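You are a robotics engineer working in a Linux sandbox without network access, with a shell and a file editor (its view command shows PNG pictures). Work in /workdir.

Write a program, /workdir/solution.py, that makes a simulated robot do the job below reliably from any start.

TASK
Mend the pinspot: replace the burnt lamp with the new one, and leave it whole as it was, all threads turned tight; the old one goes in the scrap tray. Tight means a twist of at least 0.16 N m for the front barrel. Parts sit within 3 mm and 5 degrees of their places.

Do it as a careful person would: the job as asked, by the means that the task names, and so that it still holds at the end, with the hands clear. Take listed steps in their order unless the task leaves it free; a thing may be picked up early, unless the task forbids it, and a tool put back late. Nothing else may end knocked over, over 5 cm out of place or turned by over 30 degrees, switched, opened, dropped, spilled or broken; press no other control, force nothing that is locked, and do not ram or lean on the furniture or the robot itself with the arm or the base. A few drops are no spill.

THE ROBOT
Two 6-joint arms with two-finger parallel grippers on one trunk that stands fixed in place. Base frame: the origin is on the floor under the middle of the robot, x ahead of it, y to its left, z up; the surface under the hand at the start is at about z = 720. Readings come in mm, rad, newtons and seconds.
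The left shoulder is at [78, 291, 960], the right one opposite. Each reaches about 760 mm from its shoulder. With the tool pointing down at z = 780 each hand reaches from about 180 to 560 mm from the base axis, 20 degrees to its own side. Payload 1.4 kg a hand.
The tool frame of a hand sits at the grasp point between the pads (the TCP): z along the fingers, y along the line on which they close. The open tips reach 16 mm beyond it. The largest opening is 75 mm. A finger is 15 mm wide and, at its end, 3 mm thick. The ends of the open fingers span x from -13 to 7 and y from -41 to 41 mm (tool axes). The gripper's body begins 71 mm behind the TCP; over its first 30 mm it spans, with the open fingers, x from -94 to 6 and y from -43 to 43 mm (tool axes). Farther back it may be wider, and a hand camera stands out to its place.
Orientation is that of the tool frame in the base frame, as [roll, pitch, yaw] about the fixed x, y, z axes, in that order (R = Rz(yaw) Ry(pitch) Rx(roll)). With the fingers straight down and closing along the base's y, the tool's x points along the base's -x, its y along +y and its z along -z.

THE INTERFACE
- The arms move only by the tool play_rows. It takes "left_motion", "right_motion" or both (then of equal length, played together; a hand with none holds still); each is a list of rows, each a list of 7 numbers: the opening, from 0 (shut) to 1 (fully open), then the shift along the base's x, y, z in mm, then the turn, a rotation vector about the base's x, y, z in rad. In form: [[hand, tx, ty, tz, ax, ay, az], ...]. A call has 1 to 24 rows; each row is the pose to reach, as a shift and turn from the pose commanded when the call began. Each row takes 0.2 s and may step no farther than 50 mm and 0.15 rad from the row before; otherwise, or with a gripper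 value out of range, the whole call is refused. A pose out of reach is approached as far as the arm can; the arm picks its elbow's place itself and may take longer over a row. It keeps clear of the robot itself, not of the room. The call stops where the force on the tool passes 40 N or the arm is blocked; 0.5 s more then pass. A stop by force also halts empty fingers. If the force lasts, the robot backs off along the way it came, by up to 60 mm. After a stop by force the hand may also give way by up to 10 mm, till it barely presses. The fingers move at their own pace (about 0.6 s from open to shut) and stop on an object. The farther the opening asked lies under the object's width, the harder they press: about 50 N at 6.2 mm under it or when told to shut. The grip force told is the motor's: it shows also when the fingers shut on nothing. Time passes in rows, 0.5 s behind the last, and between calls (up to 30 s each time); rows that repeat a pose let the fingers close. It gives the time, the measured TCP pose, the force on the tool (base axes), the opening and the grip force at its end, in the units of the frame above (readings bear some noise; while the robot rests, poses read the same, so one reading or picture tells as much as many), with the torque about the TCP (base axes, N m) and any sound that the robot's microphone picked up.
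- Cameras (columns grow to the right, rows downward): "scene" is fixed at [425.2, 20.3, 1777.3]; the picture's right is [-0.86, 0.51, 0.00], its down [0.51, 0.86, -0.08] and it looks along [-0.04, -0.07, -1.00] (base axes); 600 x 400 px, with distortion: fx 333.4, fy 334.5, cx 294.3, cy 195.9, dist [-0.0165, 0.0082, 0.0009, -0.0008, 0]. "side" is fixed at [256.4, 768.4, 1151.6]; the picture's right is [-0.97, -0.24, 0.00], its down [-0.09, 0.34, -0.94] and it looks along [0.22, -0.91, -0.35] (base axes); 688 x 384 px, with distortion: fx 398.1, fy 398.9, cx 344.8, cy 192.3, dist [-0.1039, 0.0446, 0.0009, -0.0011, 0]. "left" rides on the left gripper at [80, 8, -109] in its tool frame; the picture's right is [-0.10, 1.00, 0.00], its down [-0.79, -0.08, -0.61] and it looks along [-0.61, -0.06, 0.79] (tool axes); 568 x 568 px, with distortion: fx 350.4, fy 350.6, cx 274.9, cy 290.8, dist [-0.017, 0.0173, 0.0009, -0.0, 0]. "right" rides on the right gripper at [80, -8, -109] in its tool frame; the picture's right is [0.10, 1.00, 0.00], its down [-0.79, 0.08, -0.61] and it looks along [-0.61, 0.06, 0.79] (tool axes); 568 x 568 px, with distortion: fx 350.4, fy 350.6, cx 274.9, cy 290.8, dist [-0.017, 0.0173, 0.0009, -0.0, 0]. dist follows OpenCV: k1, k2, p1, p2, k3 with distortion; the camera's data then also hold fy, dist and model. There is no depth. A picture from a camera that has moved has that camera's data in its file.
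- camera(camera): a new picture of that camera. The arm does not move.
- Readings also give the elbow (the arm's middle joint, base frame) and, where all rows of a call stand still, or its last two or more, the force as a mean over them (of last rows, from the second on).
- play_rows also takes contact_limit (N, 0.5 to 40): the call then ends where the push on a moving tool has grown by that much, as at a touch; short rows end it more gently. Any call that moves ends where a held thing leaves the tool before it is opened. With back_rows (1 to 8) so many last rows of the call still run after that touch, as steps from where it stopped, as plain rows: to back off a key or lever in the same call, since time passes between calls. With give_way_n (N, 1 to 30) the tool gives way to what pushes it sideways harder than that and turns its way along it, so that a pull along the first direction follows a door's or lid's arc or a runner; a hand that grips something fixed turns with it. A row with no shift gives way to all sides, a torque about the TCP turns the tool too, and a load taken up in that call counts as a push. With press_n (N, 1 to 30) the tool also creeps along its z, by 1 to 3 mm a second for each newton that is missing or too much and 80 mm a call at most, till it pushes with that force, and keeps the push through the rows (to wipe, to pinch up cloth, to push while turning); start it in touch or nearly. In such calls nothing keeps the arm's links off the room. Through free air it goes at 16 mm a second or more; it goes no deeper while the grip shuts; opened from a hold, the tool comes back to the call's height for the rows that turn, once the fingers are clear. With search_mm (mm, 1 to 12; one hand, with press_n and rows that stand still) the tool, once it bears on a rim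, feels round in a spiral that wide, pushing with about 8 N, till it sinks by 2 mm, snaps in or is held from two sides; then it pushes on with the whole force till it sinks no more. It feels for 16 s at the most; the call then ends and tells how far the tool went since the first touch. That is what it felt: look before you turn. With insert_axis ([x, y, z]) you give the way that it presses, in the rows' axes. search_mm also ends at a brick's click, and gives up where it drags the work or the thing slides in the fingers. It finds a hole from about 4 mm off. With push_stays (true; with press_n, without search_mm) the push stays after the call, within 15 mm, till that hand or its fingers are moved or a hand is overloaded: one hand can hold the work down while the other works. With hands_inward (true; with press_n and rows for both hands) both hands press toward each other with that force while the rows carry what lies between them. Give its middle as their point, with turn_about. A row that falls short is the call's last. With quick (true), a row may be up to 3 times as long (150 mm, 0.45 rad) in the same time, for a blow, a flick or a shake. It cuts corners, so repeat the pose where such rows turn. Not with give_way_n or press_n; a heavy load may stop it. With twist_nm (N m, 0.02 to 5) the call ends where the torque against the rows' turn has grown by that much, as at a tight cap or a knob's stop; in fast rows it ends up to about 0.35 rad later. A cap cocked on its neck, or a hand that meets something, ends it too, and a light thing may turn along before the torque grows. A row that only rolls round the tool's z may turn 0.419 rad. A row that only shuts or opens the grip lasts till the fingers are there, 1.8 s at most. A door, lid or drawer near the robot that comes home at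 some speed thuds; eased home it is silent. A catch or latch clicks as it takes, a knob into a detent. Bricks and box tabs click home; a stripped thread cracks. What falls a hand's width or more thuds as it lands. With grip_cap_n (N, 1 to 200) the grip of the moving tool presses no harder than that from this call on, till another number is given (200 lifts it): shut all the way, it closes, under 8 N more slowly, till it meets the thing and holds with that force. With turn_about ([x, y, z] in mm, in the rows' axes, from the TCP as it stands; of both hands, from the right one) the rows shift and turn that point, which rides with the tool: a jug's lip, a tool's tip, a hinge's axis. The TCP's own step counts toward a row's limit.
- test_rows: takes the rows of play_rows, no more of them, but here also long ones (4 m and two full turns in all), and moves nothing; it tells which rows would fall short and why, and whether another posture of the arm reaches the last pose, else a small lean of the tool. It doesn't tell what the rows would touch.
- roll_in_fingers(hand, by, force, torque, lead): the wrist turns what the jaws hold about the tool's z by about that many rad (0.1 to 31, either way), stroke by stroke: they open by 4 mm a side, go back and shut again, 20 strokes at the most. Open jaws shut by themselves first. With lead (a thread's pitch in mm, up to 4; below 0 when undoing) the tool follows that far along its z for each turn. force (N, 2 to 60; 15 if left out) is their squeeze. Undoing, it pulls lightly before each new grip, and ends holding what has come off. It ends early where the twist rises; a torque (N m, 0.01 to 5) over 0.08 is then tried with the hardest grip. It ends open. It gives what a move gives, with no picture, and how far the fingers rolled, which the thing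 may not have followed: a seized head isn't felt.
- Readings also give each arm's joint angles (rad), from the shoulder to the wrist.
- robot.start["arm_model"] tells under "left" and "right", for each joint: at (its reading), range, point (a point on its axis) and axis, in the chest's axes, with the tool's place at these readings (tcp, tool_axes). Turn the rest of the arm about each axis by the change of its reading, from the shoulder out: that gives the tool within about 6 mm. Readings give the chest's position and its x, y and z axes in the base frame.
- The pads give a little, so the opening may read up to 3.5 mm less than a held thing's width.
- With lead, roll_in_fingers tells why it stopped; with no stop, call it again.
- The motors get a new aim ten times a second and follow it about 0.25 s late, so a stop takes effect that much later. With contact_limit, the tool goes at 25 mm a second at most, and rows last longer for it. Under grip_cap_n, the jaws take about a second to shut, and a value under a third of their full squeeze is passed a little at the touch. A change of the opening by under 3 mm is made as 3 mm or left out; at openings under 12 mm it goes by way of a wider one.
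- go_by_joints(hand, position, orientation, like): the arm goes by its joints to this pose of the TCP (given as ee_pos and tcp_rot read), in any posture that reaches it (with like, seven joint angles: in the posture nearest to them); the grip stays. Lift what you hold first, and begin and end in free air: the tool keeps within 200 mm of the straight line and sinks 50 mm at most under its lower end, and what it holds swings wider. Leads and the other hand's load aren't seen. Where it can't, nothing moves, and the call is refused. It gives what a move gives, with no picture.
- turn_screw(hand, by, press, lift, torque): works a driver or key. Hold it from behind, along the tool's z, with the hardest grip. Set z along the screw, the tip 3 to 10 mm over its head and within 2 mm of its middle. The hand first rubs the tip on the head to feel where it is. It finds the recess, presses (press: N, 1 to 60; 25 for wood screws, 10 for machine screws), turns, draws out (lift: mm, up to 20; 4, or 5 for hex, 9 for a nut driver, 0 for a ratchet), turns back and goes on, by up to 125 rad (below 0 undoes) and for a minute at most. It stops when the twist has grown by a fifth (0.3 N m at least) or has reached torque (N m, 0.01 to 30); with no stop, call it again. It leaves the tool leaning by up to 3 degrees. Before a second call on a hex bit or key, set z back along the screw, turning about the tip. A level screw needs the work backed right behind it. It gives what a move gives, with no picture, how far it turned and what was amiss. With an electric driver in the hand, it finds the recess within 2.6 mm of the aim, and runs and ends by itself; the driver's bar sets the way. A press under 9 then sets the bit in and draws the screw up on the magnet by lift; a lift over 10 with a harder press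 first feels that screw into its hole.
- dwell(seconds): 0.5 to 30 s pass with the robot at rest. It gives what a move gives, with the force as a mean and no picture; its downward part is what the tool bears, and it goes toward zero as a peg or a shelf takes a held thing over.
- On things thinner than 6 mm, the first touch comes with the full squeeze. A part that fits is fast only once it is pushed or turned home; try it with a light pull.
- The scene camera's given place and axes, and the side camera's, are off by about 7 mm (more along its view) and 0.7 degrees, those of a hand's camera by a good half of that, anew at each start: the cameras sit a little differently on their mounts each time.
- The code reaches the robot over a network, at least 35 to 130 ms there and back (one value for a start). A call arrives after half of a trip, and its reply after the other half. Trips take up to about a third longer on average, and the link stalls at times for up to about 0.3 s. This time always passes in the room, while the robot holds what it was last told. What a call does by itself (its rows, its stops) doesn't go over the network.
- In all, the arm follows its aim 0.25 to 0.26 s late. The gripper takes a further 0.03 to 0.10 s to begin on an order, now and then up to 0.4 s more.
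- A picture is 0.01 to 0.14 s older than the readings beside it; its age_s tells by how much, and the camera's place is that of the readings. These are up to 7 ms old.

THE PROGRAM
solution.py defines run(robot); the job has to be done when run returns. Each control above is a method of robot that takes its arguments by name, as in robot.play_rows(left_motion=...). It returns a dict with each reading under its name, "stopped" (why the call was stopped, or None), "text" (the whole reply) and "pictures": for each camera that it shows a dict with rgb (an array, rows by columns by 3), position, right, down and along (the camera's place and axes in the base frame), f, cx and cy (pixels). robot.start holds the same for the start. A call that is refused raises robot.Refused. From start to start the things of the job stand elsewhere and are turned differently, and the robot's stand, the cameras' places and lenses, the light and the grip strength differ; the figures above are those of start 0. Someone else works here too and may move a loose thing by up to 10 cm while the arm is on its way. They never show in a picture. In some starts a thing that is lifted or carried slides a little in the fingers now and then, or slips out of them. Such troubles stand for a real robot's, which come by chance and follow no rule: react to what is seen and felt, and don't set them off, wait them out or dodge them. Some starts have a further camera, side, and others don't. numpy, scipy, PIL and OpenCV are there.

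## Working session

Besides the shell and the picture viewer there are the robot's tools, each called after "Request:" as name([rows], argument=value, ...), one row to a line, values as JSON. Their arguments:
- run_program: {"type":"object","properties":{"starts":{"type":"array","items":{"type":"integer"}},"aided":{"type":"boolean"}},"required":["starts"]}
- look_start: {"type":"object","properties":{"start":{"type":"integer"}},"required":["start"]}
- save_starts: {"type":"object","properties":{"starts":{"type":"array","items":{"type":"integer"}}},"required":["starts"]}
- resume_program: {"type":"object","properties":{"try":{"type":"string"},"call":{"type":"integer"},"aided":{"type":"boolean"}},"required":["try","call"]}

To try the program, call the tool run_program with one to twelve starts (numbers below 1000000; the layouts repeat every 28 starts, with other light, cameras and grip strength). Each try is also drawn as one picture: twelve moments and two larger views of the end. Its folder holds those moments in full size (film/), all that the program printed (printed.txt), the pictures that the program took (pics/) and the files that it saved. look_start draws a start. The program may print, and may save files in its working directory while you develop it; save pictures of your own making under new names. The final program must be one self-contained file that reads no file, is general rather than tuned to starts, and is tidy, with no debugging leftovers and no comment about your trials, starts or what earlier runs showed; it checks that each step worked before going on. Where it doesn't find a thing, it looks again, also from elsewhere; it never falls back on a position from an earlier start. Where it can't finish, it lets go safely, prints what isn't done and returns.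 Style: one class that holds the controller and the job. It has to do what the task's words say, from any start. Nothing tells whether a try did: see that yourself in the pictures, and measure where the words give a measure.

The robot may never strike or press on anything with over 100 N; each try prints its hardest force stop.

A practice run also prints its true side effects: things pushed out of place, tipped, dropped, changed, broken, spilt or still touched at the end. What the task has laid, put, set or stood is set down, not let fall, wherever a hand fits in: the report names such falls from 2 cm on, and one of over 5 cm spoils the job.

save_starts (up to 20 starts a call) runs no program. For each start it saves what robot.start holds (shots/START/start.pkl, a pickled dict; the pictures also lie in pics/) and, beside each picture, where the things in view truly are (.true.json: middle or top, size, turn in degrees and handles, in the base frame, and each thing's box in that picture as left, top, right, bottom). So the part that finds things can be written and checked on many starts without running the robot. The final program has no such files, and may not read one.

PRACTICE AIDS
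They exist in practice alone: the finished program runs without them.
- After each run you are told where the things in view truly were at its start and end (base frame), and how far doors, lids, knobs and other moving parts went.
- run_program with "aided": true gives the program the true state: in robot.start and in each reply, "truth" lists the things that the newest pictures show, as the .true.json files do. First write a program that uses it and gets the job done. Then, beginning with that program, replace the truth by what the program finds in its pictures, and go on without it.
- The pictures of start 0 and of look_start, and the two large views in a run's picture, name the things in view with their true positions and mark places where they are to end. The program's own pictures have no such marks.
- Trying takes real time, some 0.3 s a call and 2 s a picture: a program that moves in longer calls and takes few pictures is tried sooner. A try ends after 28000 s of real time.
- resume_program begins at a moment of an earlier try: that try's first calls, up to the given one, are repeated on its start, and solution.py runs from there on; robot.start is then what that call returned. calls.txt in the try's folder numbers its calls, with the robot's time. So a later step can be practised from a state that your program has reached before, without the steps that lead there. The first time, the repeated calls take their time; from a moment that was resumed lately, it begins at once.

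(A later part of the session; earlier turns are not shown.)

```bash
cd /workdir; cat src/3_models.py src/4*.py
```

```text
# ---------------------------------------------------------------- the shapes of things

# Corners of a finger in tool axes, y counted outward from its pad.
FINGER = np.array([[5.4, 0, 15.9], [-8, 0, 15.1], [-38.6, .5, -28], [8, 1.6, 13.2], [8.2, 6.3, -14.3],
                   [8.5, 18.8, -44.6], [8.5, 22, -64], [-64, 0, -64], [-64, 22, -64]])
PALM = np.array([[9, y, z] for y in (-48, 0, 48) for z in (-58, -110)], float)

# Profiles of the round parts, and the heights at which they sit on the pinspot.
LAMP = np.array([[0, 0, 0], [8, 0, 1], [8, 20, 1], [13.4, 26.8, 1], [17.05, 35.8, 1], [17.05, 46.7, 1], [0, 46.7, 0]])
STACK = np.array([[0, 0, 0], [22.7, 0, 1], [22.7, 55.3, 2], [22.7, 67.4, 1], [21.5, 68.6, 1], [0, 68.6, 0]])
LENS = np.array([[0, 55.3, 0], [22.7, 55.3, 1], [22.7, 68.6, 1], [0, 68.6, 0]])
BARREL = np.array([[0, 0, 0], [27.4, 0, 1], [28.05, .7, 1], [28.05, 91.3, 1], [27.4, 92, 1], [0, 92, 0]])
SOCKET = np.array([[0, 59, 0], [28, 59, 0], [28, 60, 0], [23, 60, 2], [23, 69.3, 1], [17.4, 69.3, 0], [17.4, 75.6, 1],
                   [9, 75.6, 2], [0, 75.6, 0]])
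HOUSING = np.array([[0, 12, 0], [31, 12, 0], [31, 59, 0], [0, 59, 0]])
KNOBS = np.array([[x, y, z] for x in (-16, 16) for y in (-47, 47) for z in (12, 52)], float)
SOCKET_TOP = 75.6
LAMP_LIES = 75.5 * DEG  # the tilt of a lamp on its side
RING = np.array([level(angle) for angle in np.arange(24) * np.pi / 12])


def fingers(opening):
    return [FINGER * [1, side, 1] + Y * side * opening / 2 for side in (-1, 1)]


def finger_edges(opening, origin):
    rows = []
    for side, (tip, heel, root, nail, joint, knuckle, *_) in zip((-1, 1), fingers(opening)):
        rows += [line(nail, joint, Y * side, BRIGHTER, 12), line(joint, knuckle, Y * side, BRIGHTER, 12),
                 line(.7 * tip + .3 * nail, .3 * tip + .7 * nail, UP, BRIGHTER, 3)]
        if opening > 50:
            rows += [line(tip, heel, -Y * side, BRIGHTER, 6), line(heel, root, -Y * side, BRIGHTER, 16)]
    rows = np.vstack(rows)
    rows[:, :3] -= origin + .05 * rows[:, 6:9]
    return lambda eye: rows


def plate_edges(eye):
    """The pinspot's foot plate, with its rounded edges, and the label on it."""
    rows = []
    for out, half, length in ((X, 60, 71), (-X, 60, 71), (Y, 75, 56), (-Y, 75, 56)):
        along = cross(UP, out)
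        core = out * (half - 3) + UP * (5 if eye @ out > half else 9.3)
        normal = unit(cross(along, eye - core))
        normal *= np.sign(normal @ out)
        rows.append(line(core + 3 * normal - along * length, core + 3 * normal + along * length, normal, BRIGHTER, 30))
    for x, out in ((-54, -X), (-38, X)):
        rows.append(line([x, -33, 12.5], [x, 33, 12.5], out, DARKER, 16))
    for out in (Y, -Y):
        rows.append(line(out * 35 + [-52, 0, 12.5], out * 35 + [-40, 0, 12.5], out, DARKER, 6))
    return np.vstack(rows)


def block_edges(eye):
    """The top of the lamp's block, and the hole in it."""
    rows = [line(30 * (out - cross(UP, out)), 30 * (out + cross(UP, out)), out, DARKER, 14) for out in (X, Y, -X, -Y)]
    rows += [line(9 * out - cross(UP, out), 9 * out + cross(UP, out), out, BRIGHTER, 1) for out in RING]
    return np.vstack(rows) + np.r_[0, 0, 18, np.zeros(7)]


def round_edges(profile, sunk=0):
    """The edge model of a round part, less a length at its foot that is out of sight."""
    def model(eye):
        rows = outline(profile, eye, profile[:, 0].max() / 10)
        return rows[rows[:, 2] >= sunk]
    return model


def girth(profile, height):
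    return 2 * np.interp(height, profile[1:-1, 1], profile[1:-1, 0])


def round_hull(profile, p, R):
    """Points on the rings of a round part."""
    return p + np.vstack([RING * r + UP * z for r, z, _ in profile[1:-1]]) @ R.T


def round_pieces(profile, p, R):
    """A round part as convex pieces."""
    points = round_hull(profile, p, R)
    return [points[i:i + 2 * len(RING)] for i in range(0, len(points) - len(RING), len(RING))]


def pinspot_edges(part):
    """The edge model of the pinspot with this part as its outermost one, or with none."""
    def model(eye):
        rows = plate_edges(eye)
        way = rows[:, None, :3] + unit(eye - rows[:, :3])[:, None] * np.arange(0, 120, 4.)[:, None]
        rows = rows[~((way > KNOBS.min(0)) & (way < KNOBS.max(0))).all(2).any(1) & ~hidden(HOUSING, rows[:, :3], eye)]
        rows = np.vstack([rows[~hidden(SOCKET, rows[:, :3], eye)], outline(SOCKET, eye)])
        if part is None:
            return rows
        cover = part.profile + [.6, part.seat, 0]
        rows = rows[~hidden(cover, rows[:, :3], eye)]
        if part.profile is BARREL:
            barrel = outline(BARREL + [0, part.seat, 0], eye, 4)
            barrel[:, 9] = BRIGHTER
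            rows = np.vstack([rows[(rows[:, 2] < 20)], barrel[barrel[:, 2] > part.seat + 25]])
        return rows
    return model


def hand_points(opening):
    """Points all over the hand, its camera and its wrist, in tool axes."""
    share = np.linspace(0, 1, 7)[:, None]
    points = [f[a] + share * (f[b] - f[a]) for f in fingers(opening)
              for a, b in ((0, 1), (1, 2), (3, 4), (4, 5), (2, 7), (5, 6), (7, 8))]
    points.append(lattice(np.eye(3), (52, 48, 20), (13, 12, 20)) + [-44, 0, -86])
    points.append(lattice(np.eye(3), (20, 30, 20), (20, 15, 20)) + [84, 0, -116])
    points.append(lattice(np.eye(3), (45, 45, 50), (22.5, 22.5, 50)) + [0, 0, -170])
    return np.vstack(points)


# ---------------------------------------------------------------- maps of the table

CELL = 3.0
CELLS = np.stack(np.meshgrid(np.arange(120, 900, CELL), np.arange(-690, 690, CELL), indexing="ij"), -1)


def cell_of(points):
    """Column and row of the map's cell under each point."""
    return ((points[..., :2] - CELLS[0, 0]) / CELL)[..., ::-1]


def disc(radius):
    return cv2.getStructuringElement(cv2.MORPH_ELLIPSE, (2 * int(radius / CELL) + 1,) * 2)


def from_above(view, height=TABLE, image=None):
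    """The view's colours, or another image of it, laid out on a level plane."""
    points = np.dstack([CELLS, np.full(CELLS.shape[:2], height)])
    laid = pick(np.where(view.blind, UNSEEN, view.colours if image is None else image), project(view, points), UNSEEN)
    steep = norm(CELLS - view.place[:2]) < 3 * (view.place[2] - height)
    return np.where(steep & ((points - view.place) @ view.axes[:, 2] > 30), laid, UNSEEN)


def ring_mean(values, inner, outer):
    """For each cell, the mean of the values between two distances from it."""
    reach = int(outer / CELL)
    distance = np.hypot(*np.mgrid[-reach:reach + 1, -reach:reach + 1]) * CELL
    ring = (distance >= inner) & (distance <= outer)
    return cv2.filter2D(values.astype(np.float32), -1, ring / ring.sum())


def peaks(merit, least, count, apart):
    """The best cells of a map that lie this far apart."""
    merit = merit.copy()
    for _ in range(count):
        i = np.unravel_index(merit.argmax(), merit.shape)
        if merit[i] > least:
            yield i
        merit[norm(CELLS - CELLS[i]) < apart] = least


def find_rectangles(colours, colour, halves, count):
    """The likeliest places and turns for a rectangle of this colour with wood all round it."""
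    evidence = (colours == colour).astype(np.float32) - (colours == WOOD)
    reach = int((norm(np.array(halves)) + 18) / CELL)
    offsets = np.stack(np.mgrid[-reach:reach + 1, -reach:reach + 1], -1) * CELL
    yaws, merits = np.arange(-90, 90, 5) * DEG, []
    for yaw in yaws:
        outside = (abs(offsets @ rotation(UP * yaw)[:2, :2]) - halves).max(-1)
        inner, border = outside < 0, (outside >= 0) & (outside < 15)
        merits.append(cv2.filter2D(evidence, -1, inner / inner.sum() - border / border.sum()) / 2)
    best, turns = np.max(merits, 0), yaws[np.argmax(merits, 0)]
    return [Record(p=np.r_[CELLS[i], TABLE], R=rotation(UP * turns[i]), score=best[i]) for i in peaks(best, .3, count, min(halves))]


def find_block(view):
    """The lamp's block is as brown as the table: it is told by its dark hole and its edges."""
    grey = from_above(view, TABLE + 18, view.grey)
    seen, light = ring_mean(grey > 0, 0, 26) > .9, np.log(grey + 10)
    fits = [fit_pose([(view, block_edges)], np.r_[CELLS[i], TABLE], rotation(UP * yaw * DEG), trust([4, 4, 1.5], [.5, .5, 10]), (5, 3, 2))
            for i in peaks(seen * (ring_mean(light, 12, 26) - ring_mean(light, 0, 7)) * (ring_mean(from_above(view, TABLE + 18) == WOOD, 0, 26) > .8), .25, 2, 30)
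            for yaw in range(0, 90, 15)]
    return max((fit for fit in fits if fit.score > .6 and fit.count > 40), key=lambda fit: fit.score, default=None)


def match_shadow(view, evidence, hulls, reach):
    """How well the bodies' shadow covers a patch of evidence, and at which shift of up to so many pixels."""
    inner = shadow(view, hulls)
    if inner.sum() < 50:
        return -1.0, np.zeros(2)
    grow = int(2 + np.sqrt(inner.sum()) / 10)
    outer = cv2.dilate(inner.astype(np.uint8), np.ones((2 * grow + 1,) * 2, np.uint8))
    x, y, w, h = cv2.boundingRect(outer)
    inner, border = inner[y:y + h, x:x + w], ((outer > 0) & ~inner)[y:y + h, x:x + w]
    patch = np.pad(evidence, reach)[y:y + h + 2 * reach, x:x + w + 2 * reach]
    merits = cv2.matchTemplate(patch, np.float32(inner / inner.sum() - border / max(border.sum(), 1)), cv2.TM_CCORR) / 2
    _, merit, _, at = cv2.minMaxLoc(merits)
    return merit, np.array(at) - reach


def resting_pose(part, place, azimuth, tilt):
    """The pose of a round part that rests with its middle over this place, its top tilted toward the azimuth."""
    R = rotation(UP * azimuth) @ rotation(Y * tilt)
    return place - np.r_[R[:2, 2] * part.profile[-1, 1] / 2, round_hull(part.profile, 0, R)[:, 2].min()], R


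def resting_poses(part):
    """The ways in which a round part rests on the table, its middle over the origin."""
    return [resting_pose(part, UP * TABLE, yaw * DEG, tilt) for tilt in part.tilts for yaw in range(0, 360, 20 if 0 < tilt < np.pi else 360)]


def evidence_of(view, part):
    """For each pixel: 1 if it has the part's colours, -1 if it shows the table or the tray."""
    return ~view.blind * (np.float32(np.isin(view.colours, part.colours)) - np.isin(view.colours, (WOOD, RED)))


def colour_share(view, part, p, R):
    """How much of what is in sight of a part at this pose has its colours."""
    seen = view.colours[shadow(view, round_pieces(part.coloured, p, R)) & ~view.blind]
    return np.isin(seen, part.colours).sum() / max(len(seen), 100)


def fit_resting(view, part, p, R):
    """Fit a part that stands or lies on the table. Its merit is how well edges and colours bear it out."""
    prior = trust([6, 6, 2.5], [.3, .3, 12], rotation(UP * heading(R[:, 2])))
    fit = fit_pose([(view, round_edges(part.profile))], p, R, prior, (6, 4, 3, 2, 2))
    colour = match_shadow(view, evidence_of(view, part), round_pieces(part.coloured, fit.p, fit.R), 0)[0]
    fit.merit = (fit.score + colour) * (fit.score > .3 and colour > .3 and abs(fit.p[2] - p[2]) < 10)
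    fit.colour = colour
    return fit


def find_round(view, part, where):
    """Search these cells of the table for a round part, standing or lying: first by colour, then by its edges."""
    radius, (low, top) = part.coloured[:, 0].max(), part.coloured[[0, -1], 1]
    size, height, evidence = max(top - low, 2 * radius), (low + top) / 2, evidence_of(view, part)
    laid = from_above(view, TABLE + height, evidence)
    found = []
    for i in peaks(where * (ring_mean(laid, 0, radius) - ring_mean(laid, .7 * size, .7 * size + 12)), .35, 3, size):
        guesses = []
        for p, R in resting_poses(part):
            middle = p + R[:, 2] * height
            pixel = project(view, np.r_[CELLS[i], TABLE + height])
            p = p + sight(view, pixel, middle[2]) - middle
            merit, shift = match_shadow(view, evidence, round_pieces(part.coloured, p, R), int(size / 2 * view.focal[0] / norm(p - view.place)))
            guesses.append((merit, p + sight(view, pixel + shift, middle[2]) - sight(view, pixel, middle[2]), R))
        found += [fit_resting(view, part, p, R) for merit, p, R in sorted(guesses, key=lambda guess: -guess[0])[:4] if merit > .35]
    return max((fit for fit in found if fit.merit > .95), key=lambda fit: fit.merit, default=None)cat: 'src/4*.py': No such file or directory
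```

```bash
cd /workdir; cat src/5_robot.py
```

```text
class PinspotRepair:
    """The controller for both arms, and the job."""

    def __init__(self, robot):
        self.robot = robot
        self.left, self.right = (self.make_arm(name, side) for name, side in (("left", 1), ("right", -1)))
        # coloured: the piece of it that shows its colours; tilts: the ways it may rest on the table
        # seat: the height of its foot on the pinspot; proud: how far above that it may stop when lowered
        # waist: where it is gripped; bite: how far toward the fingertips; squeeze: with how many newtons
        # cant, short, dip: its tilt in degrees, its offset toward the arm and its depth as it enters
        self.barrel = Record(name="front barrel", profile=BARREL, coloured=BARREL, colours=(DARK,), tilts=(0, np.pi / 2),
                             seat=60.0, proud=13, lift=170, leans=(25, 32, 39, 46), waist=60, bite=0, squeeze=28, cant=-8, short=3, dip=13)
        self.stack = Record(name="lens tube", profile=STACK, coloured=LENS, colours=(AMBER, RED), tilts=(0, np.pi / 2),
                            seat=69.4, proud=3.5, lift=140, leans=(25, 32, 39, 46), waist=29, bite=0, squeeze=26, cant=-6, short=2, dip=6)
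        self.burnt, self.lamp = (Record(name=name, profile=LAMP, coloured=LAMP, colours=(PALE, DARK), tilts=(0, LAMP_LIES, np.pi),
                                        seat=60.4, proud=7, lift=105, leans=(33, 40, 48), waist=41, bite=5, squeeze=35, cant=14, short=1.8, dip=3)
                                 for name in ("burnt lamp", "new lamp"))
        self.parts = [self.burnt, self.lamp, self.stack, self.barrel]
        for part in self.parts:
            part.arm = self.left if part is self.lamp else self.right
            part.pose = None  # where it was last seen on the table
        self.fitted = [self.burnt, self.stack, self.barrel]
        self.pinspot = self.tray = self.block = None
        self.working = self.left
        self.bare = np.zeros(CELLS.shape[:2], bool)  # where the table's top has been seen
        self.plugged = self.tight = self.snapped = False
        self.read(robot.start)
        for arm in (self.left, self.right):
            arm.goal = arm.q

    def make_arm(self, name, side):
        start = self.robot.start
        model, chest = start["arm_model"][name], np.array(start["chest position"])
        points = np.array(model["point"])[JOINTS] + chest
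        camera, p = make_view(start["pictures"][name]), np.array(start[name + "_ee_pos"])
        R = Rotation.from_euler("xyz", start[name + "_tcp_rot"]).as_matrix()
        mount = (camera.place - p) @ R, R.T @ camera.axes
        return Record(name=name, side=side, base=points[0], points=points, axes=unit(np.array(model["axis"])[JOINTS]),
                      rest=np.array(model["at"])[JOINTS], limits=np.array(model["range"])[JOINTS],
                      tcp=np.array(model["tcp"]) + chest, frame=Rotation.from_matrix(np.array(model["tool_axes"]).T).as_matrix(),
                      offsets=np.zeros(6), shift=np.zeros(3), drawn=mount, mount=mount, wood=camera.wood,
                      jaws=1.0, held=None, grasp=None, lead=np.zeros(3), calibrated=False, retired=False, regrip=False)

    # ------------------------------------------------------------ moving
    # arm.goal is the posture in which the arm would rest, in free air, under its present command.

    def read(self, reply):
        self.reply = reply
        self.snapped |= "snap" in reply["text"].partition("heard:")[2]
        for arm in (self.left, self.right):
            R = Rotation.from_euler("xyz", reply[arm.name + "_tcp_rot"]).as_matrix()
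            rough = np.array(reply[arm.name + "_joint angles"])[JOINTS]
            fine = inverse(arm, np.array(reply[arm.name + "_ee_pos"]), R, rough)
            arm.q = rough if fine is None else fine
            arm.p, arm.R = true_pose(arm, arm.q)
            arm.opening, arm.force, arm.torque = (np.array(reply[f"{arm.name}_{key}"]) for key in ("opening", "force", "ft_torque"))

    def play(self, arm, postures, hold=2, **options):
        p0, R0, _ = forward(arm, arm.goal)
        poses = [forward(arm, q) for q in postures]
        rows = [[arm.jaws, *(p - p0), *turn_of(R @ R0.T)] for p, R, _ in poses + poses[-1:] * hold]
        self.read(self.robot.play_rows(**{arm.name + "_motion": np.array(rows).tolist()}, **options))
        arm.goal, arm.retired = postures[-1], False
        if self.reply["stopped"]:
            arm.goal = arm.q
            if "twist_nm" not in options:
                raise RuntimeError(f"the {arm.name} arm was {self.reply['stopped']}")

    def line(self, arm, p, R, q):
        """Postures along the straight way from posture q to this pose, or None."""
        p0, R0 = true_pose(arm, q)
        turn, way = turn_of(R @ R0.T), [q]
        for share in np.linspace(0, 1, 2 + int(max(norm(p - p0) / 15, norm(turn) / .08)))[1:]:
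            way.append(nearest(arm, p0 + share * (p - p0), rotation(share * turn) @ R0, way[-1]))
            if abs(way[-1] - way[-2]).max() > .5 or norm(turn_of(true_pose(arm, way[-1])[1] @ R0.T @ rotation(-share * turn))) > .45:
                return None
        return way

    def follow(self, arm, way, pace=30, hold=2, **options):
        """Go along these postures at up to so many mm a row, gently at both ends of each call."""
        way, poses = np.array(way), [forward(arm, q) for q in way]
        rows = [max(norm(b[0] - a[0]) / pace, norm(turn_of(b[1] @ a[1].T)) / min(.13, pace / 100), abs(dq).max() / .14)
                for a, b, dq in zip(poses, poses[1:], np.diff(way, axis=0))]
        marks = np.r_[0, np.cumsum(rows)] + 1e-9 * np.arange(len(way))
        calls = int(marks[-1] / 17) + 1
        share = marks[-1] / calls
        for call in range(calls):
            at = (call + eased(int(np.ceil(share + min(4, 1.5 * share))))) * share
            self.play(arm, list(np.array([np.interp(at, marks, angles) for angles in way.T]).T), hold * (call == calls - 1), **options)
            if self.reply["stopped"]:
                return

    def move(self, arm, p, R=None, pace=30, hold=2):
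        way = self.line(arm, p, true_pose(arm, arm.goal)[1] if R is None else R, arm.goal)
        if way is None:
            raise RuntimeError(f"the {arm.name} arm does not reach {np.round(p)}")
        self.follow(arm, way, pace, hold)

    def settle(self, arm, p, R, within=.7, tries=5):
        """In free air, take out what friction and sag leave of a move."""
        for _ in range(tries):
            miss, tilt = p - arm.p, norm(turn_of(R @ arm.R.T))
            if norm(miss[:2]) < within and abs(miss[2]) < 1 + 1.5 * within and tilt < (.4 + within) * DEG:
                break
            arm.goal = arm.q
            self.move(arm, p, R, 8)

    def push(self, arm, force):
        """Lead the command so that the soft joints push upward with this force. A push partly to the side
        needs a shorter lead. Returns False if the lead would still be too long."""
        J = forward(arm, arm.q)[2][:3]
        give = J.T / STIFFNESS[:, None]
        straight = np.linalg.solve(J @ give, UP)
        for share in np.linspace(0, 1, 21):
            wanted = force * (UP + share * (straight / straight[2] - UP))
            if norm(true_pose(arm, arm.q + give @ wanted)[0] - arm.p) < 90 and norm(wanted) < 33:
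                self.follow(arm, [arm.goal, arm.q + give @ wanted], 8, 3)
                return True
        return False

    def rock(self, arm):
        """Rock the hand round by a few degrees about its grasp point, so that a part that has caught on an edge comes free."""
        p, R = true_pose(arm, arm.goal)
        cone = [nearest(arm, p, rotation(level(angle) * (2 + angle / 6) * DEG) @ R, arm.goal) for angle in np.arange(17) * np.pi / 4]
        self.follow(arm, [arm.goal, *cone, arm.goal], 5)

    def relax(self, arm):
        """In touch with something, take the command back to where the hand is."""
        self.follow(arm, [arm.goal, arm.q], 10, 1)

    def set_jaws(self, arm, opening, squeeze=200):
        arm.jaws = opening / 75
        self.play(arm, [arm.goal], 0, grip_cap_n=squeeze)

    def heights(self, but=None):
        """How high the things on each cell of the table reach, with a little room round them."""
        unknown = ~self.bare & (CELLS[..., 0] > (self.pinspot.p[0] + 90 if self.pinspot else 700))
        unknown = cv2.dilate(cv2.erode(np.uint8(unknown), disc(33)), disc(45))
        # What hides the far side of the table is taken to rise like a board that leans back.
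        high = np.float32(np.minimum(np.cumsum(np.maximum.accumulate(unknown), 0) * 2 * CELL, 275))
        hulls = [round_hull(part.profile, part.pose.p, part.pose.R) for part in self.parts if part.pose and part is not but]
        for thing, size in ((self.pinspot, (60, 75, 13)), (self.block, (30, 30, 18))):
            if thing:
                hulls.append(thing.p + lattice(thing.R, size, size))
        if self.pinspot:
            hulls.append(self.pinspot.p + KNOBS @ self.pinspot.R.T)
            hulls += [round_hull(profile, self.pinspot.p, self.pinspot.R) for profile in (HOUSING, SOCKET)]
            hulls += [round_hull(part.profile, *self.seat_of(part)) for part in self.fitted if part is not but]
        hulls.sort(key=lambda hull: hull[:, 2].max())
        if self.tray:  # its walls, then the floor between them
            hulls[:0] = [self.tray.p + lattice(self.tray.R, size, size) for size in ((78, 58, 32), (68, 48, 4))]
        for hull in hulls:
            corners = cv2.convexHull(np.round(cell_of(hull)).astype(np.int32))
            cv2.fillConvexPoly(high, corners, hull[:, 2].max() - TABLE)
        return high

    def room(self, arm, poses, high, opening=None, margin=15, loaded=True):
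        """The least height of the hand, and of what it holds, over whatever lies within the margin."""
        points = hand_points(arm.opening if opening is None else opening)
        if arm.held and loaded:
            points = np.vstack([points, round_hull(arm.held.profile, arm.grasp.p, arm.grasp.R)])
        points = np.vstack([p + points @ R.T for p, R in poses])
        below = 0 if high is None else pick(cv2.dilate(high, disc(margin)), cell_of(points))
        return (points[:, 2] - TABLE - below).min()

    def route(self, arm, p, R, high):
        """A clear way to the pose: straight, or else up, across and down."""
        here, turned = true_pose(arm, arm.goal)
        end = posture(arm, p, R)
        if end is None:
            return None
        for height in (0, 830, 880, 930, 960, 1000):
            if 0 < height < min(here[2], p[2]):
                continue
            over = [np.r_[place[:2], max(place[2], height)] for place in (here, p)]
            up, down = self.line(arm, over[0], turned, arm.goal), self.line(arm, over[1], R, end)
            if up is None or down is None:
                continue
            for across in (self.line(arm, over[1], R, up[-1]), list(np.linspace(up[-1], down[-1], 30))):
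                if across and abs(across[-1] - down[-1]).max() < .05:
                    poses = [true_pose(arm, q) for q in across]
                    ends = [true_pose(arm, q) for q in down]
                    if self.room(arm, poses, high) > 15 and self.room(arm, ends, high, margin=3) > 0:
                        return up + across + down[::-1]
        return None

    def travel(self, arm, p, R, hold=3):
        arm.goal = arm.q
        way = self.route(arm, p, R, self.heights())
        if way is None:
            raise RuntimeError(f"the {arm.name} arm has no clear way to {np.round(p)}")
        self.follow(arm, way, 24 if arm.held else 34, hold)

    def retire(self, arm):
        if not arm.retired:
            self.travel(arm, np.array([235, 400 * arm.side, 950]), leaning(.4 * arm.side, 10 * DEG), 0)
            arm.retired = True

    def use(self, arm):
        self.retire(self.left if arm is self.right else self.right)
        self.working = arm
        return arm

    def radial(self, arm, place):
        return heading(place - arm.base)

    def seat_of(self, part):
        return self.pinspot.p + self.pinspot.R[:, 2] * part.seat, self.pinspot.R

    # ------------------------------------------------------------ looking

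    def aim_view(self, arm, view):
        """Give the view the camera's true place, as far as it is known, and mask the hand in it."""
        view.tool = p, R = true_pose(arm, view.q)
        view.place, view.axes = p + R @ arm.mount[0], R @ arm.mount[1]
        view.blind = shadow(view, [p + hull @ R.T for hull in fingers(view.opening) + [PALM]], 4)
        return view

    def look(self, arm):
        view = make_view(self.robot.camera(camera=arm.name)["pictures"][arm.name], arm.wood)
        arm.wood += (view.wood - arm.wood) / 4
        R = view.axes @ arm.drawn[1].T
        q = inverse(arm, view.place - R @ arm.drawn[0], R, arm.q)
        view.q, view.opening = arm.q if q is None else q, arm.opening
        return self.aim_view(arm, view)

    def look_at(self, arm, place, distance, azimuth, slopes=(20, 35, 5, 50)):
        """Look at a place from about this far, with the first lean of the tool that can get there."""
        high = self.heights()
        arm.goal = arm.q
        for slope in slopes:
            for turn in (0, .4, -.4):
                R = leaning(azimuth + turn, slope * DEG)
                p = place - R @ (arm.mount[0] + unit(np.array([-.42, 0, .91])) * distance)
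                if self.route(arm, p, R, high):
                    self.travel(arm, p, R)
                    return self.look(arm)
        return None

    def survey(self, arm):
        """Views of the arm's half of the table, one after the other."""
        for x, y in ((430, 130), (380, 330), (560, 300), (580, 80), (420, -60), (400, 500), (260, 200)):
            place = np.array([x, y * arm.side, TABLE])
            view = self.look_at(arm, place, 390, self.radial(arm, place) / 2, (10, 25, 40))
            if view:
                yield view

    def chart(self, view):
        self.bare |= cv2.morphologyEx(np.uint8(from_above(view) == WOOD), cv2.MORPH_OPEN, np.ones((6, 6))) > 0

    # ------------------------------------------------------------ calibrating

    def calibrate_camera(self, arm):
        """Find where the camera truly sits, from the fingers' edges at three openings."""
        place, axes = arm.drawn
        sightings = []
        for opening, turn in ((75, 0), (0, .2), (38, -.2), (75, .4)):
            arm.jaws = opening / 75
            self.travel(arm, np.array([300, 300 * arm.side, 930]), leaning(turn, 5 * DEG))
            view = self.look(arm)
            view.place, view.axes, view.blind = place, axes, np.zeros_like(view.blind)
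            sightings.append((view, finger_edges(arm.opening, place)))
        starts = [best_shift(view, model, place, np.eye(3), lattice(axes, (9, 9, 9), (1.5, 1.5, 3)))[0] for view, model in sightings]
        fit = max((fit_pose(sightings, place + shift, np.eye(3), trust(3, .25), (6, 4, 3, 2, 2), (place, np.eye(3)))
                   for shift in starts), key=lambda fit: fit.score)
        if fit.score < .5:
            raise RuntimeError(f"the {arm.name} camera does not show its fingers")
        arm.mount = (place + (place - fit.p) @ fit.R, fit.R.T @ axes)
        return fit

    def fit_pinspot(self, view, guess, doubt, calibrated=True):
        """The pinspot's pose in this view, within some mm of the guess, or None."""
        model = pinspot_edges(self.fitted[-1] if self.fitted else None)
        p, R = np.r_[guess.p[:2], TABLE], rotation(UP * heading(guess.R[:, 0]))
        frame = np.eye(3) if calibrated else view.axes
        p = p + best_shift(view, model, p, R, lattice(frame, (doubt, doubt, 0), (1.5, 1.5, 1)))[0]
        if calibrated:
            fit = fit_pose([(view, model)], p, R, trust([doubt, doubt, 1.5], [.5, .5, 4]), (8, 5, 3, 2, 2))
        else:
            fit = fit_pose([(view, model)], p, R, trust(doubt, 4), (10, 10, 7, 7, 5, 3, 2, 2))
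        return fit if fit.score > .55 and fit.count > 60 else None

    def search_pinspot(self, view):
        fits = [self.fit_pinspot(view, Record(p=guess.p, R=guess.R @ rotation(UP * turn)), 15, False)
                for guess in find_rectangles(from_above(view, TABLE + 12), DARK, (60, 75), 2) for turn in (0, np.pi)]
        return max((fit for fit in fits if fit and fit.count > 80), key=lambda fit: fit.count, default=None)

    def solve_joints(self, arm, sightings, anchor=None):
        """The joints' offsets and the base's shift that make all the sightings of the pinspot agree."""
        spread = np.r_[np.array([2, .5, .5, 2.5, 2.5, 3]) * DEG, 40, 40, 15]
        start = anchor or sightings[-1][1]

        def misfit(x):
            arm.offsets, arm.shift = np.split(x[:9] * spread, [6])
            self.pinspot = Record(p=np.r_[start.p[:2] + x[9:11], TABLE], R=rotation(UP * (heading(start.R[:, 0]) + x[11] * DEG)))
            gaps = [x[:9], x[9:] * (10 if anchor else 0.003)]
            for view, fit in sightings:
                p, R = true_pose(arm, view.q)
                turn = R @ arm.mount[1] @ view.axes.T
                seen = p + R @ arm.mount[0] + turn @ (fit.p - view.place)
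                gaps.append(fit.weights @ np.r_[seen - self.pinspot.p, turn_of(turn @ fit.R @ self.pinspot.R.T)])
            return np.concatenate(gaps)

        for view, fit in sightings:
            lever = np.block([[np.eye(3), cross(np.eye(3), fit.p - view.place).T], [np.zeros((3, 3)), np.eye(3)]])
            noise = np.linalg.inv(fit.information + trust(50, 20)) + lever @ np.linalg.inv(trust(.5, .12)) @ lever.T
            fit.weights = np.linalg.cholesky(np.linalg.inv(noise)).T
        best = least_squares(misfit, np.r_[np.r_[arm.offsets, arm.shift] / spread, 0, 0, 0], loss="soft_l1", max_nfev=15)
        gaps = misfit(best.x)[12:].reshape(-1, 6)
        self.read(self.reply)
        return np.sqrt(np.mean(gaps ** 2, 1))

    def find_pinspot(self, arm):
        for view in self.survey(arm):
            fit = self.search_pinspot(view)
            if fit:
                return Record(p=sight(view, project(view, fit.p), TABLE), R=rotation(UP * heading(fit.R[:, 0])))
        raise RuntimeError("the pinspot is nowhere in sight")

    def calibrate_joints(self, arm):
        """Look at the pinspot from all round, and fit the arm's errors to what is seen."""
        anchor, sightings = self.pinspot, []
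        self.pinspot = anchor or self.find_pinspot(arm)
        stations = ((0, 20, 110, 190), (45, 12, 100, 180), (50, 32, 85, 135), (0, 48, 90, 125), (-50, 32, 85, 135),
                    (-45, 12, 100, 180), (0, 28, 15, 200), (25, 35, 110, 160), (-25, 35, 110, 160))
        for turn, lean, back, height in stations * 2:
            azimuth = self.radial(arm, self.pinspot.p) + turn * DEG
            p, R = self.pinspot.p - level(azimuth) * back + UP * height, leaning(azimuth, lean * DEG)
            if not self.route(arm, p, R, self.heights()):
                continue
            self.travel(arm, p, R)
            view = self.look(arm)
            fit = self.fit_pinspot(view, self.pinspot, 24, False) or self.search_pinspot(view)
            if fit:
                sightings.append((view, fit))
                while (misfits := self.solve_joints(arm, sightings)).max() > 5 and len(sightings) > 1:
                    sightings.pop(0)  # the pinspot was moved, or mistaken
            if len(sightings) == 7:
                break
        if len(sightings) < 5:
            self.pinspot = None
            raise RuntimeError(f"the {arm.name} arm's sightings of the pinspot do not agree")
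        if anchor and norm(anchor.p - self.pinspot.p) < 40:
            self.solve_joints(arm, sightings, anchor)
        for view, _ in sightings:
            self.chart(self.aim_view(arm, view))
        return misfits
```

```bash
cd /workdir; sed -n 1,330p src/6_job.py
```

```text
    # ------------------------------------------------------------ keeping track of things

    def held_pose(self, arm, tool=None):
        p, R = tool or (arm.p, arm.R)
        return p + R @ arm.grasp.p, R @ arm.grasp.R

    def past_load(self, arm, view):
        """The view, less what the held part hides."""
        return masked(view, round_pieces(arm.held.profile, *self.held_pose(arm, view.tool))) if arm.held else view

    def sight_pinspot(self, arm, view):
        view = self.past_load(arm, view)
        fit = self.fit_pinspot(view, self.pinspot, 6) or self.search_pinspot(view)
        if not fit:
            raise RuntimeError("the pinspot is not where it was")
        self.pinspot = fit

    def sight_seated(self, view, part, doubt=1, height=3):
        """Fit a part that sits on the pinspot; its rise is how far it stands proud of its seat."""
        p, R = self.seat_of(part)
        model = round_edges(part.profile, 17 if part.profile is LAMP else 0)
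        shift = best_shift(view, model, p, R, lattice(R, (2 * doubt, 2 * doubt, 2 * height), (1, 1, 1)))[0]
        fit = fit_pose([(view, model)], p + shift, R, trust([doubt, doubt, height], .5, R), (5, 3, 2, 2), (p, R))
        fit.rise = (fit.p - p) @ R[:, 2]
        return fit

    def sight_grasp(self, arm, view):
        """See how the part truly sits in the fingers: it may slide between the pads and swing about them."""
        p, R = view.tool
        model, (foot, axes) = round_edges(arm.held.profile), self.held_pose(arm, view.tool)
        prior, fits = trust([8, .7, 8], [.8, 8, .8], R), []
        for swung in (None, 0, 8, -8, 16, -16, 26, -26):
            turn = rotation(R[:, 1] * (swung or 0) * DEG)
            start, along = p + turn @ (foot - p), turn @ axes[:, 2]
            if swung is not None:
                slides = lattice(np.c_[along, R[:, 1], cross(along, R[:, 1])], (32, 0, 12), (1, 1, 1))
                start = start + best_shift(view, model, start, turn @ axes, slides)[0]
            fits.append(fit_pose([(view, model)], start, turn @ axes, prior))
        fit = max(fits, key=lambda fit: fit.score + .05 * (fit is fits[0]))
        if fit.score < .35:
            raise RuntimeError(f"the {arm.held.name} is not seen in the fingers")
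        arm.grasp = Record(p=(fit.p - p) @ R, R=R.T @ fit.R)
        return fit

    def sight_loose(self, view, part, guess=None):
        """Find a part on the table: where it is guessed to be, or near there, or anywhere in the view."""
        where = cv2.dilate(np.uint8(self.bare), disc(21)) * (self.heights(part) < 10)
        if part is self.burnt and self.tray:
            where |= self.in_tray(CELLS)
        if guess:
            shift = best_shift(view, round_edges(part.profile), guess.p, guess.R, lattice(np.eye(3), (6, 6, 0), (1, 1, 1)))[0]
            fit = fit_resting(view, part, guess.p + shift, guess.R)
            if fit.merit > 1.05 and fit.count > 40:
                return fit
            where = where * (norm(CELLS - guess.p[:2]) < 140)
        return find_round(view, part, where)

    def in_tray(self, places):
        return (abs((places[..., :2] - self.tray.p[:2]) @ self.tray.R[:2, :2]) < [68, 48]).all(-1)

    def scrapped(self):
        pose = self.burnt.pose
        return bool(pose and self.tray and self.in_tray(pose.p + pose.R[:, 2] * LAMP[-1, 1] / 2))

    def sight_tray(self, view):
        for guess in find_rectangles(from_above(view, TABLE + 28), RED, (75, 55), 1):
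            corners = guess.p + lattice(guess.R, (70, 50, 0), (70, 50, 1)) + UP * 18
            if guess.score > .6 and pick(~view.blind, project(view, corners), False).sum() > 6:
                self.tray = guess
                return True
        return False

    def search(self, arm, part):
        """Look all over the table for a part, and make sure of it from near by."""
        for view in self.survey(arm):
            self.chart(view)
            guess = self.sight_loose(view, part)
            for turn in (0, .7) if guess else ():
                view = self.look_at(arm, guess.p, 240, self.radial(arm, guess.p) + turn * arm.side, (5, 20, 35))
                fit = view and self.sight_loose(view, part, guess)
                if fit:
                    self.chart(view)
                    self.block = find_block(view) or self.block
                    part.pose = fit
                    return
        raise RuntimeError(f"the {part.name} is nowhere in sight")

    # ------------------------------------------------------------ taking and laying

    def grips(self, arm, part, p, R):
        """Ways to take a part so that it can be held upright, best first: tool axes, height on the part and opening."""
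        width, top = 2 * part.profile[:, 0].max(), R[:, 2]
        if top[2] < -.9:
            return []
        if top[2] < .9:
            return [(leaning(heading(top), lean * DEG - part.tilts[1]), part.waist, min(width + room, 75))
                    for room in (18, 11) for lean in (48, 54, 60)]
        pressing = part is self.lamp and part in self.fitted  # a steep hand is the stiffest
        over = self.pinspot.p + UP * (part.waist + (part.seat if pressing else part.lift))
        leans = [lean * DEG for lean in ((10, 16, 22, 28, 34) if pressing else part.leans)
                 if posture(arm, over, leaning(self.radial(arm, over), lean * DEG), margin=.15) is not None]
        turns = (20, 35, 0, 50, -20) if part is self.burnt else (0, 20, -20, 40, -40, 60, -60)
        return [(leaning(self.radial(arm, p) + turn * DEG, lean), part.waist, min(width + 24, 75)) for lean in leans for turn in turns]

    def rough_grips(self, arm, part, p, R):
        """Ways to take a part only to lay it down better."""
        top = R[:, 2]
        if abs(top[2]) > .9:
            ways = [(turn, -42) for turn in SIDEWAYS] * (top[2] < 0) + list(product(FORWARD + SIDEWAYS, (25, 10, 40)))
            axes = [leaning(self.radial(arm, p) + turn * DEG, lean * DEG) for turn, lean in ways]
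        else:
            axes = [rotation(top * bank * DEG) @ leaning(heading(top) + turn, lean * DEG)
                    for bank in (0, 14, -14, 26, -26, 38, -38) for lean in (0, 15, -15, 30) for turn in (0, np.pi)]
        heights = (part.waist, 10) if part.profile is LAMP else (part.waist,)
        return [(tool, height, min(girth(part.profile, height) + room, 75)) for room in (18, 11) for height in heights for tool in axes]

    def plan_grip(self, arm, part, p, R, grips):
        """The first of the grips that is within reach and leaves the hand room."""
        high = self.heights(part)
        for axes, height, opening in grips:
            place = p + R[:, 2] * height - axes @ [-2, 0, part.bite]
            shallow = max(0, 3 - self.room(arm, [(place, axes)], None, opening)) / -axes[2, 2]
            place = place - axes[:, 2] * shallow
            poses = [(place - axes[:, 2] * back, axes) for back in (0, 15, 30, 60)]
            if shallow + part.bite < 12 and self.room(arm, poses, high, opening, 3) > 1 \
                    and all(posture(arm, *pose, margin=.06) is not None for pose in (poses[0], poses[-1], (place + UP * 30, axes))):
                return Record(p=place, R=axes, before=poses[-1][0], opening=opening, width=girth(part.profile, height))
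        return None

    def close_on(self, arm, part, width):
        self.set_jaws(arm, 0, part.squeeze)
        if not -4.5 < arm.opening - width < 2.5:
            raise RuntimeError(f"the fingers did not close on the {part.name}")

    def take(self, arm, part):
        """Go to a part on the pinspot or on the table, look at it once more, and grip it."""
        seen = False
        for _ in range(4):
            p, R = self.seat_of(part) if part in self.fitted else (part.pose.p, part.pose.R)
            grip = self.plan_grip(arm, part, p, R, self.grips(arm, part, p, R))
            arm.regrip = not grip
            if not grip and part not in self.fitted:
                grip = self.plan_grip(arm, part, p, R, self.rough_grips(arm, part, p, R))
            if not grip:
                raise RuntimeError(f"the {arm.name} hand finds no way to grip the {part.name}")
            if seen and norm(grip.before - arm.p) < 25 and norm(turn_of(grip.R @ arm.R.T)) < .25:
                break
            arm.jaws = 1.0
            self.travel(arm, grip.before, grip.R)
            view, seen = self.look(arm), True
            if part in self.fitted:
                self.sight_pinspot(arm, view)
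            else:
                self.block = find_block(view) or self.block
                part.pose = self.sight_loose(view, part, part.pose)
                if not part.pose:
                    raise RuntimeError(f"the {part.name} is not where it was")
        else:
            raise RuntimeError(f"the {part.name} does not keep its place")
        arm.goal, arm.jaws = arm.q, grip.opening / 75
        self.move(arm, grip.p - grip.R[:, 2] * 35, grip.R, 12)
        self.settle(arm, grip.p - grip.R[:, 2] * 35, grip.R, 1.5)
        self.move(arm, grip.p, grip.R, 8)
        self.settle(arm, grip.p, grip.R, 1, 2)
        self.close_on(arm, part, grip.width)
        axes = arm.R.T @ R
        axes = swing(axes[:, 2], unit(axes[:, 2] * [1, 0, 1])) @ axes
        arm.held, arm.grasp = part, Record(p=(p - arm.p) @ arm.R * [1, 0, 1], R=axes)

    def upright_lean(self, arm):
        """The lean of the tool at which the held part stands upright."""
        return np.arctan2(-arm.grasp.R[0, 2], -arm.grasp.R[2, 2])

    def holding(self, arm, p, azimuth, tilt=0, up=UP):
        """The tool's pose that has the held part's foot at p and its top tilted toward the azimuth."""
        R = leaning(azimuth, self.upright_lean(arm) - tilt)
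        R = swing(R @ arm.grasp.R[:, 2], up * np.cos(tilt) + level(azimuth) * np.sin(tilt)) @ R
        return p - R @ arm.grasp.p, R

    def let_go(self, arm):
        """Open the fingers and draw them back."""
        self.relax(arm)
        self.set_jaws(arm, min(arm.opening + 18, 75))
        arm.held, arm.goal, arm.regrip = None, arm.q, False
        self.move(arm, arm.p - arm.R[:, 2] * 35 + UP * 25, pace=12)

    def free_spots(self, arm):
        """Places on the arm's side of the pinspot with bare table round them, best first."""
        free = self.bare & (self.heights() == 0)
        room = cv2.distanceTransform(free.astype(np.uint8), cv2.DIST_L2, 5) * CELL
        aside, ahead = (CELLS[..., 1] - self.pinspot.p[1]) * arm.side, norm(CELLS - arm.base[:2])
        merit = np.minimum(room, 85) - .1 * norm(CELLS - self.pinspot.p[:2]) - .15 * abs(ahead - 400) + .3 * np.minimum(aside - 60, 0)
        return [np.r_[CELLS[i], TABLE] for i in peaks(np.where(room > 42, merit, -999), -999, 12, 40)]

    def set_down(self, arm, places):
        """Set the held part down at the first of these places, azimuths and tilts that the hand can get to."""
        part, high = arm.held, self.heights(arm.held)

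        def pose(place, azimuth, tilt, height):
            return self.holding(arm, resting_pose(part, place + UP * height, azimuth, tilt)[0], azimuth, tilt)

        arm.goal = arm.q
        for target in places:
            p, R = pose(*target, 0)
            if posture(arm, p, R, margin=.08) is not None and self.room(arm, [(p, R)], high, arm.opening + 18, 9, False) > 2 \
                    and posture(arm, p - R[:, 2] * 35 + UP * 25, R, margin=0) is not None and self.route(arm, *pose(*target, 40), high):
                break
        else:
            raise RuntimeError(f"there is no place to set the {part.name} down")
        self.travel(arm, *pose(*target, 40))
        self.check_hold(arm)
        self.sight_grasp(arm, self.look(arm))
        self.move(arm, *pose(*target, 8), 10)
        arm.goal = arm.q
        self.move(arm, *pose(*target, -6), 4)
        p, R = resting_pose(part, *target)
        part.pose = Record(p=np.r_[self.held_pose(arm)[0][:2], p[2]], R=R)
        self.let_go(arm)
        part.pose = self.sight_loose(self.look(arm), part, part.pose)

    def check_hold(self, arm):
        if arm.opening < 10:
            raise RuntimeError(f"the {arm.held.name} slipped out of the fingers")

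    def park(self, arm):
        """Set the held part down in the open, as near to upright as the grip allows and turned so that it is good to take."""
        part, spots, lying = arm.held, self.free_spots(arm), arm.held.tilts[1]

        def places():
            for tilt in (0, lying, -lying, np.pi)[part.profile is LAMP:]:
                if abs(wrap(self.upright_lean(arm) - tilt - 5 * DEG)) < 58 * DEG:
                    for spot, turn in product(spots, SIDEWAYS if abs(tilt) == lying else FORWARD):
                        place = spot, self.radial(arm, spot) + turn * DEG, tilt
                        pose = resting_pose(part, *place)
                        grips = self.grips(arm, part, *pose)[:1 if tilt else None] or self.rough_grips(arm, part, *pose)[:len(SIDEWAYS)]
                        if self.plan_grip(arm, part, *pose, grips):
                            yield place

        self.set_down(arm, places())

    # ------------------------------------------------------------ work on the pinspot

    def foot_height(self, arm):
        return (self.held_pose(arm)[0] - self.pinspot.p) @ self.pinspot.R[:, 2]

    def on_axis(self, arm, height, azimuth, aside=0, tilt=0):
        up = self.pinspot.R[:, 2]
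        return self.holding(arm, self.pinspot.p + aside + up * height, azimuth, tilt, up)

    def azimuths(self, arm, stations):
        """The run of azimuths, about the arm's own, over which it can hold the part on the pinspot's
        axis at all of these heights and cants."""
        radial, run = self.radial(arm, self.pinspot.p), []
        for azimuth in radial + np.arange(-65, 66, 5) * DEG:
            poses = [self.on_axis(arm, height, azimuth, 0, cant) for height, cant in stations]
            if all(posture(arm, *pose, margin=.1) is not None for pose in poses):
                run.append(azimuth)
            elif run and azimuth > radial:
                break
            else:
                run = []
        return run

    def azimuth(self, arm):
        radial = self.radial(arm, arm.p)
        return radial + wrap(heading(cross(arm.R[:, 1], UP)) - radial)

    def sweep(self, arm, start, end, height, rise=0, **options):
        """Swing the hand round the pinspot's axis."""
        way = [arm.goal]
        for share in np.linspace(0, 1, 2 + int(abs(end - start) / .1)):
            way.append(nearest(arm, *self.on_axis(arm, height + share * rise, start + share * (end - start)), way[-1]))
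        self.follow(arm, way, **options)

    def stroke(self, arm, start, end, lead, **options):
        """Open the fingers, swing to the start, grip the barrel again and turn it to the end."""
        self.relax(arm)
        self.set_jaws(arm, 75)
        arm.held, arm.goal = None, arm.q
        self.sweep(arm, self.azimuth(arm), start, self.barrel.seat + 2)
        fit = self.fit_pinspot(self.look(arm), self.pinspot, 4)
        self.say('  restroke', fit and (fit.p - self.pinspot.p, round(fit.score, 2), fit.count))
        self.pinspot = fit or self.pinspot
        self.settle(arm, *self.on_axis(arm, self.barrel.seat + 2, start), 1.2, 1)
        self.close_on(arm, self.barrel, 2 * BARREL[2, 0])
        arm.held = self.barrel
        self.sweep(arm, start, end, self.foot_height(arm) + lead / 2, lead / 2, **options)

    def comes_up(self, arm):
        """Pull lightly. Does the held part follow?"""
        before = self.foot_height(arm)
        self.relax(arm)
        self.push(arm, 6.5)
        self.say('  pull', round(self.foot_height(arm) - before, 1), arm.force, arm.opening)
        return self.foot_height(arm) > before + 6

    def strokes(self, arm):
        """The azimuths between which the hand can turn the barrel."""
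        run = self.azimuths(arm, ((self.barrel.seat - 4, 0), (self.barrel.seat + 20, 0)))
        if len(run) < 9:
            raise RuntimeError(f"the {arm.name} arm does not reach round the pinspot")
        return run[0], run[-1]

    def unscrew(self, arm):
        start, end = self.strokes(arm)
        self.tight = False
        for turned in np.arange(end - start, 11 * np.pi, end - start):
            self.stroke(arm, start, end, 4)
            if turned > 4 * np.pi and self.comes_up(arm):
                return
        raise RuntimeError("the front barrel does not come off")

    def tighten(self, arm):
        """Twist the barrel on by degrees. Does it hold against three times the twist that counts as tight?"""
        self.set_jaws(arm, 0, 40)
        start, height = self.azimuth(arm), self.foot_height(arm)
        for step in range(7):
            self.sweep(arm, start - step * 1.2 * DEG, start - (step + 1) * 1.2 * DEG, height, hold=3)
            self.say('  tighten', round((start - self.azimuth(arm)) / DEG, 1), arm.torque * 100, arm.opening)
            if arm.torque[2] > 3 * TIGHT:
                return True
        return False

    def screw_on(self, arm):
        self.take(arm, self.barrel)
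        end, start = self.strokes(arm)
        for _ in np.arange(0, 11 * np.pi, start - end):
            self.stroke(arm, start, end, -6, twist_nm=.25)
            self.say('  stroke', arm.force, arm.torque * 100, arm.opening, self.reply['stopped'])
```

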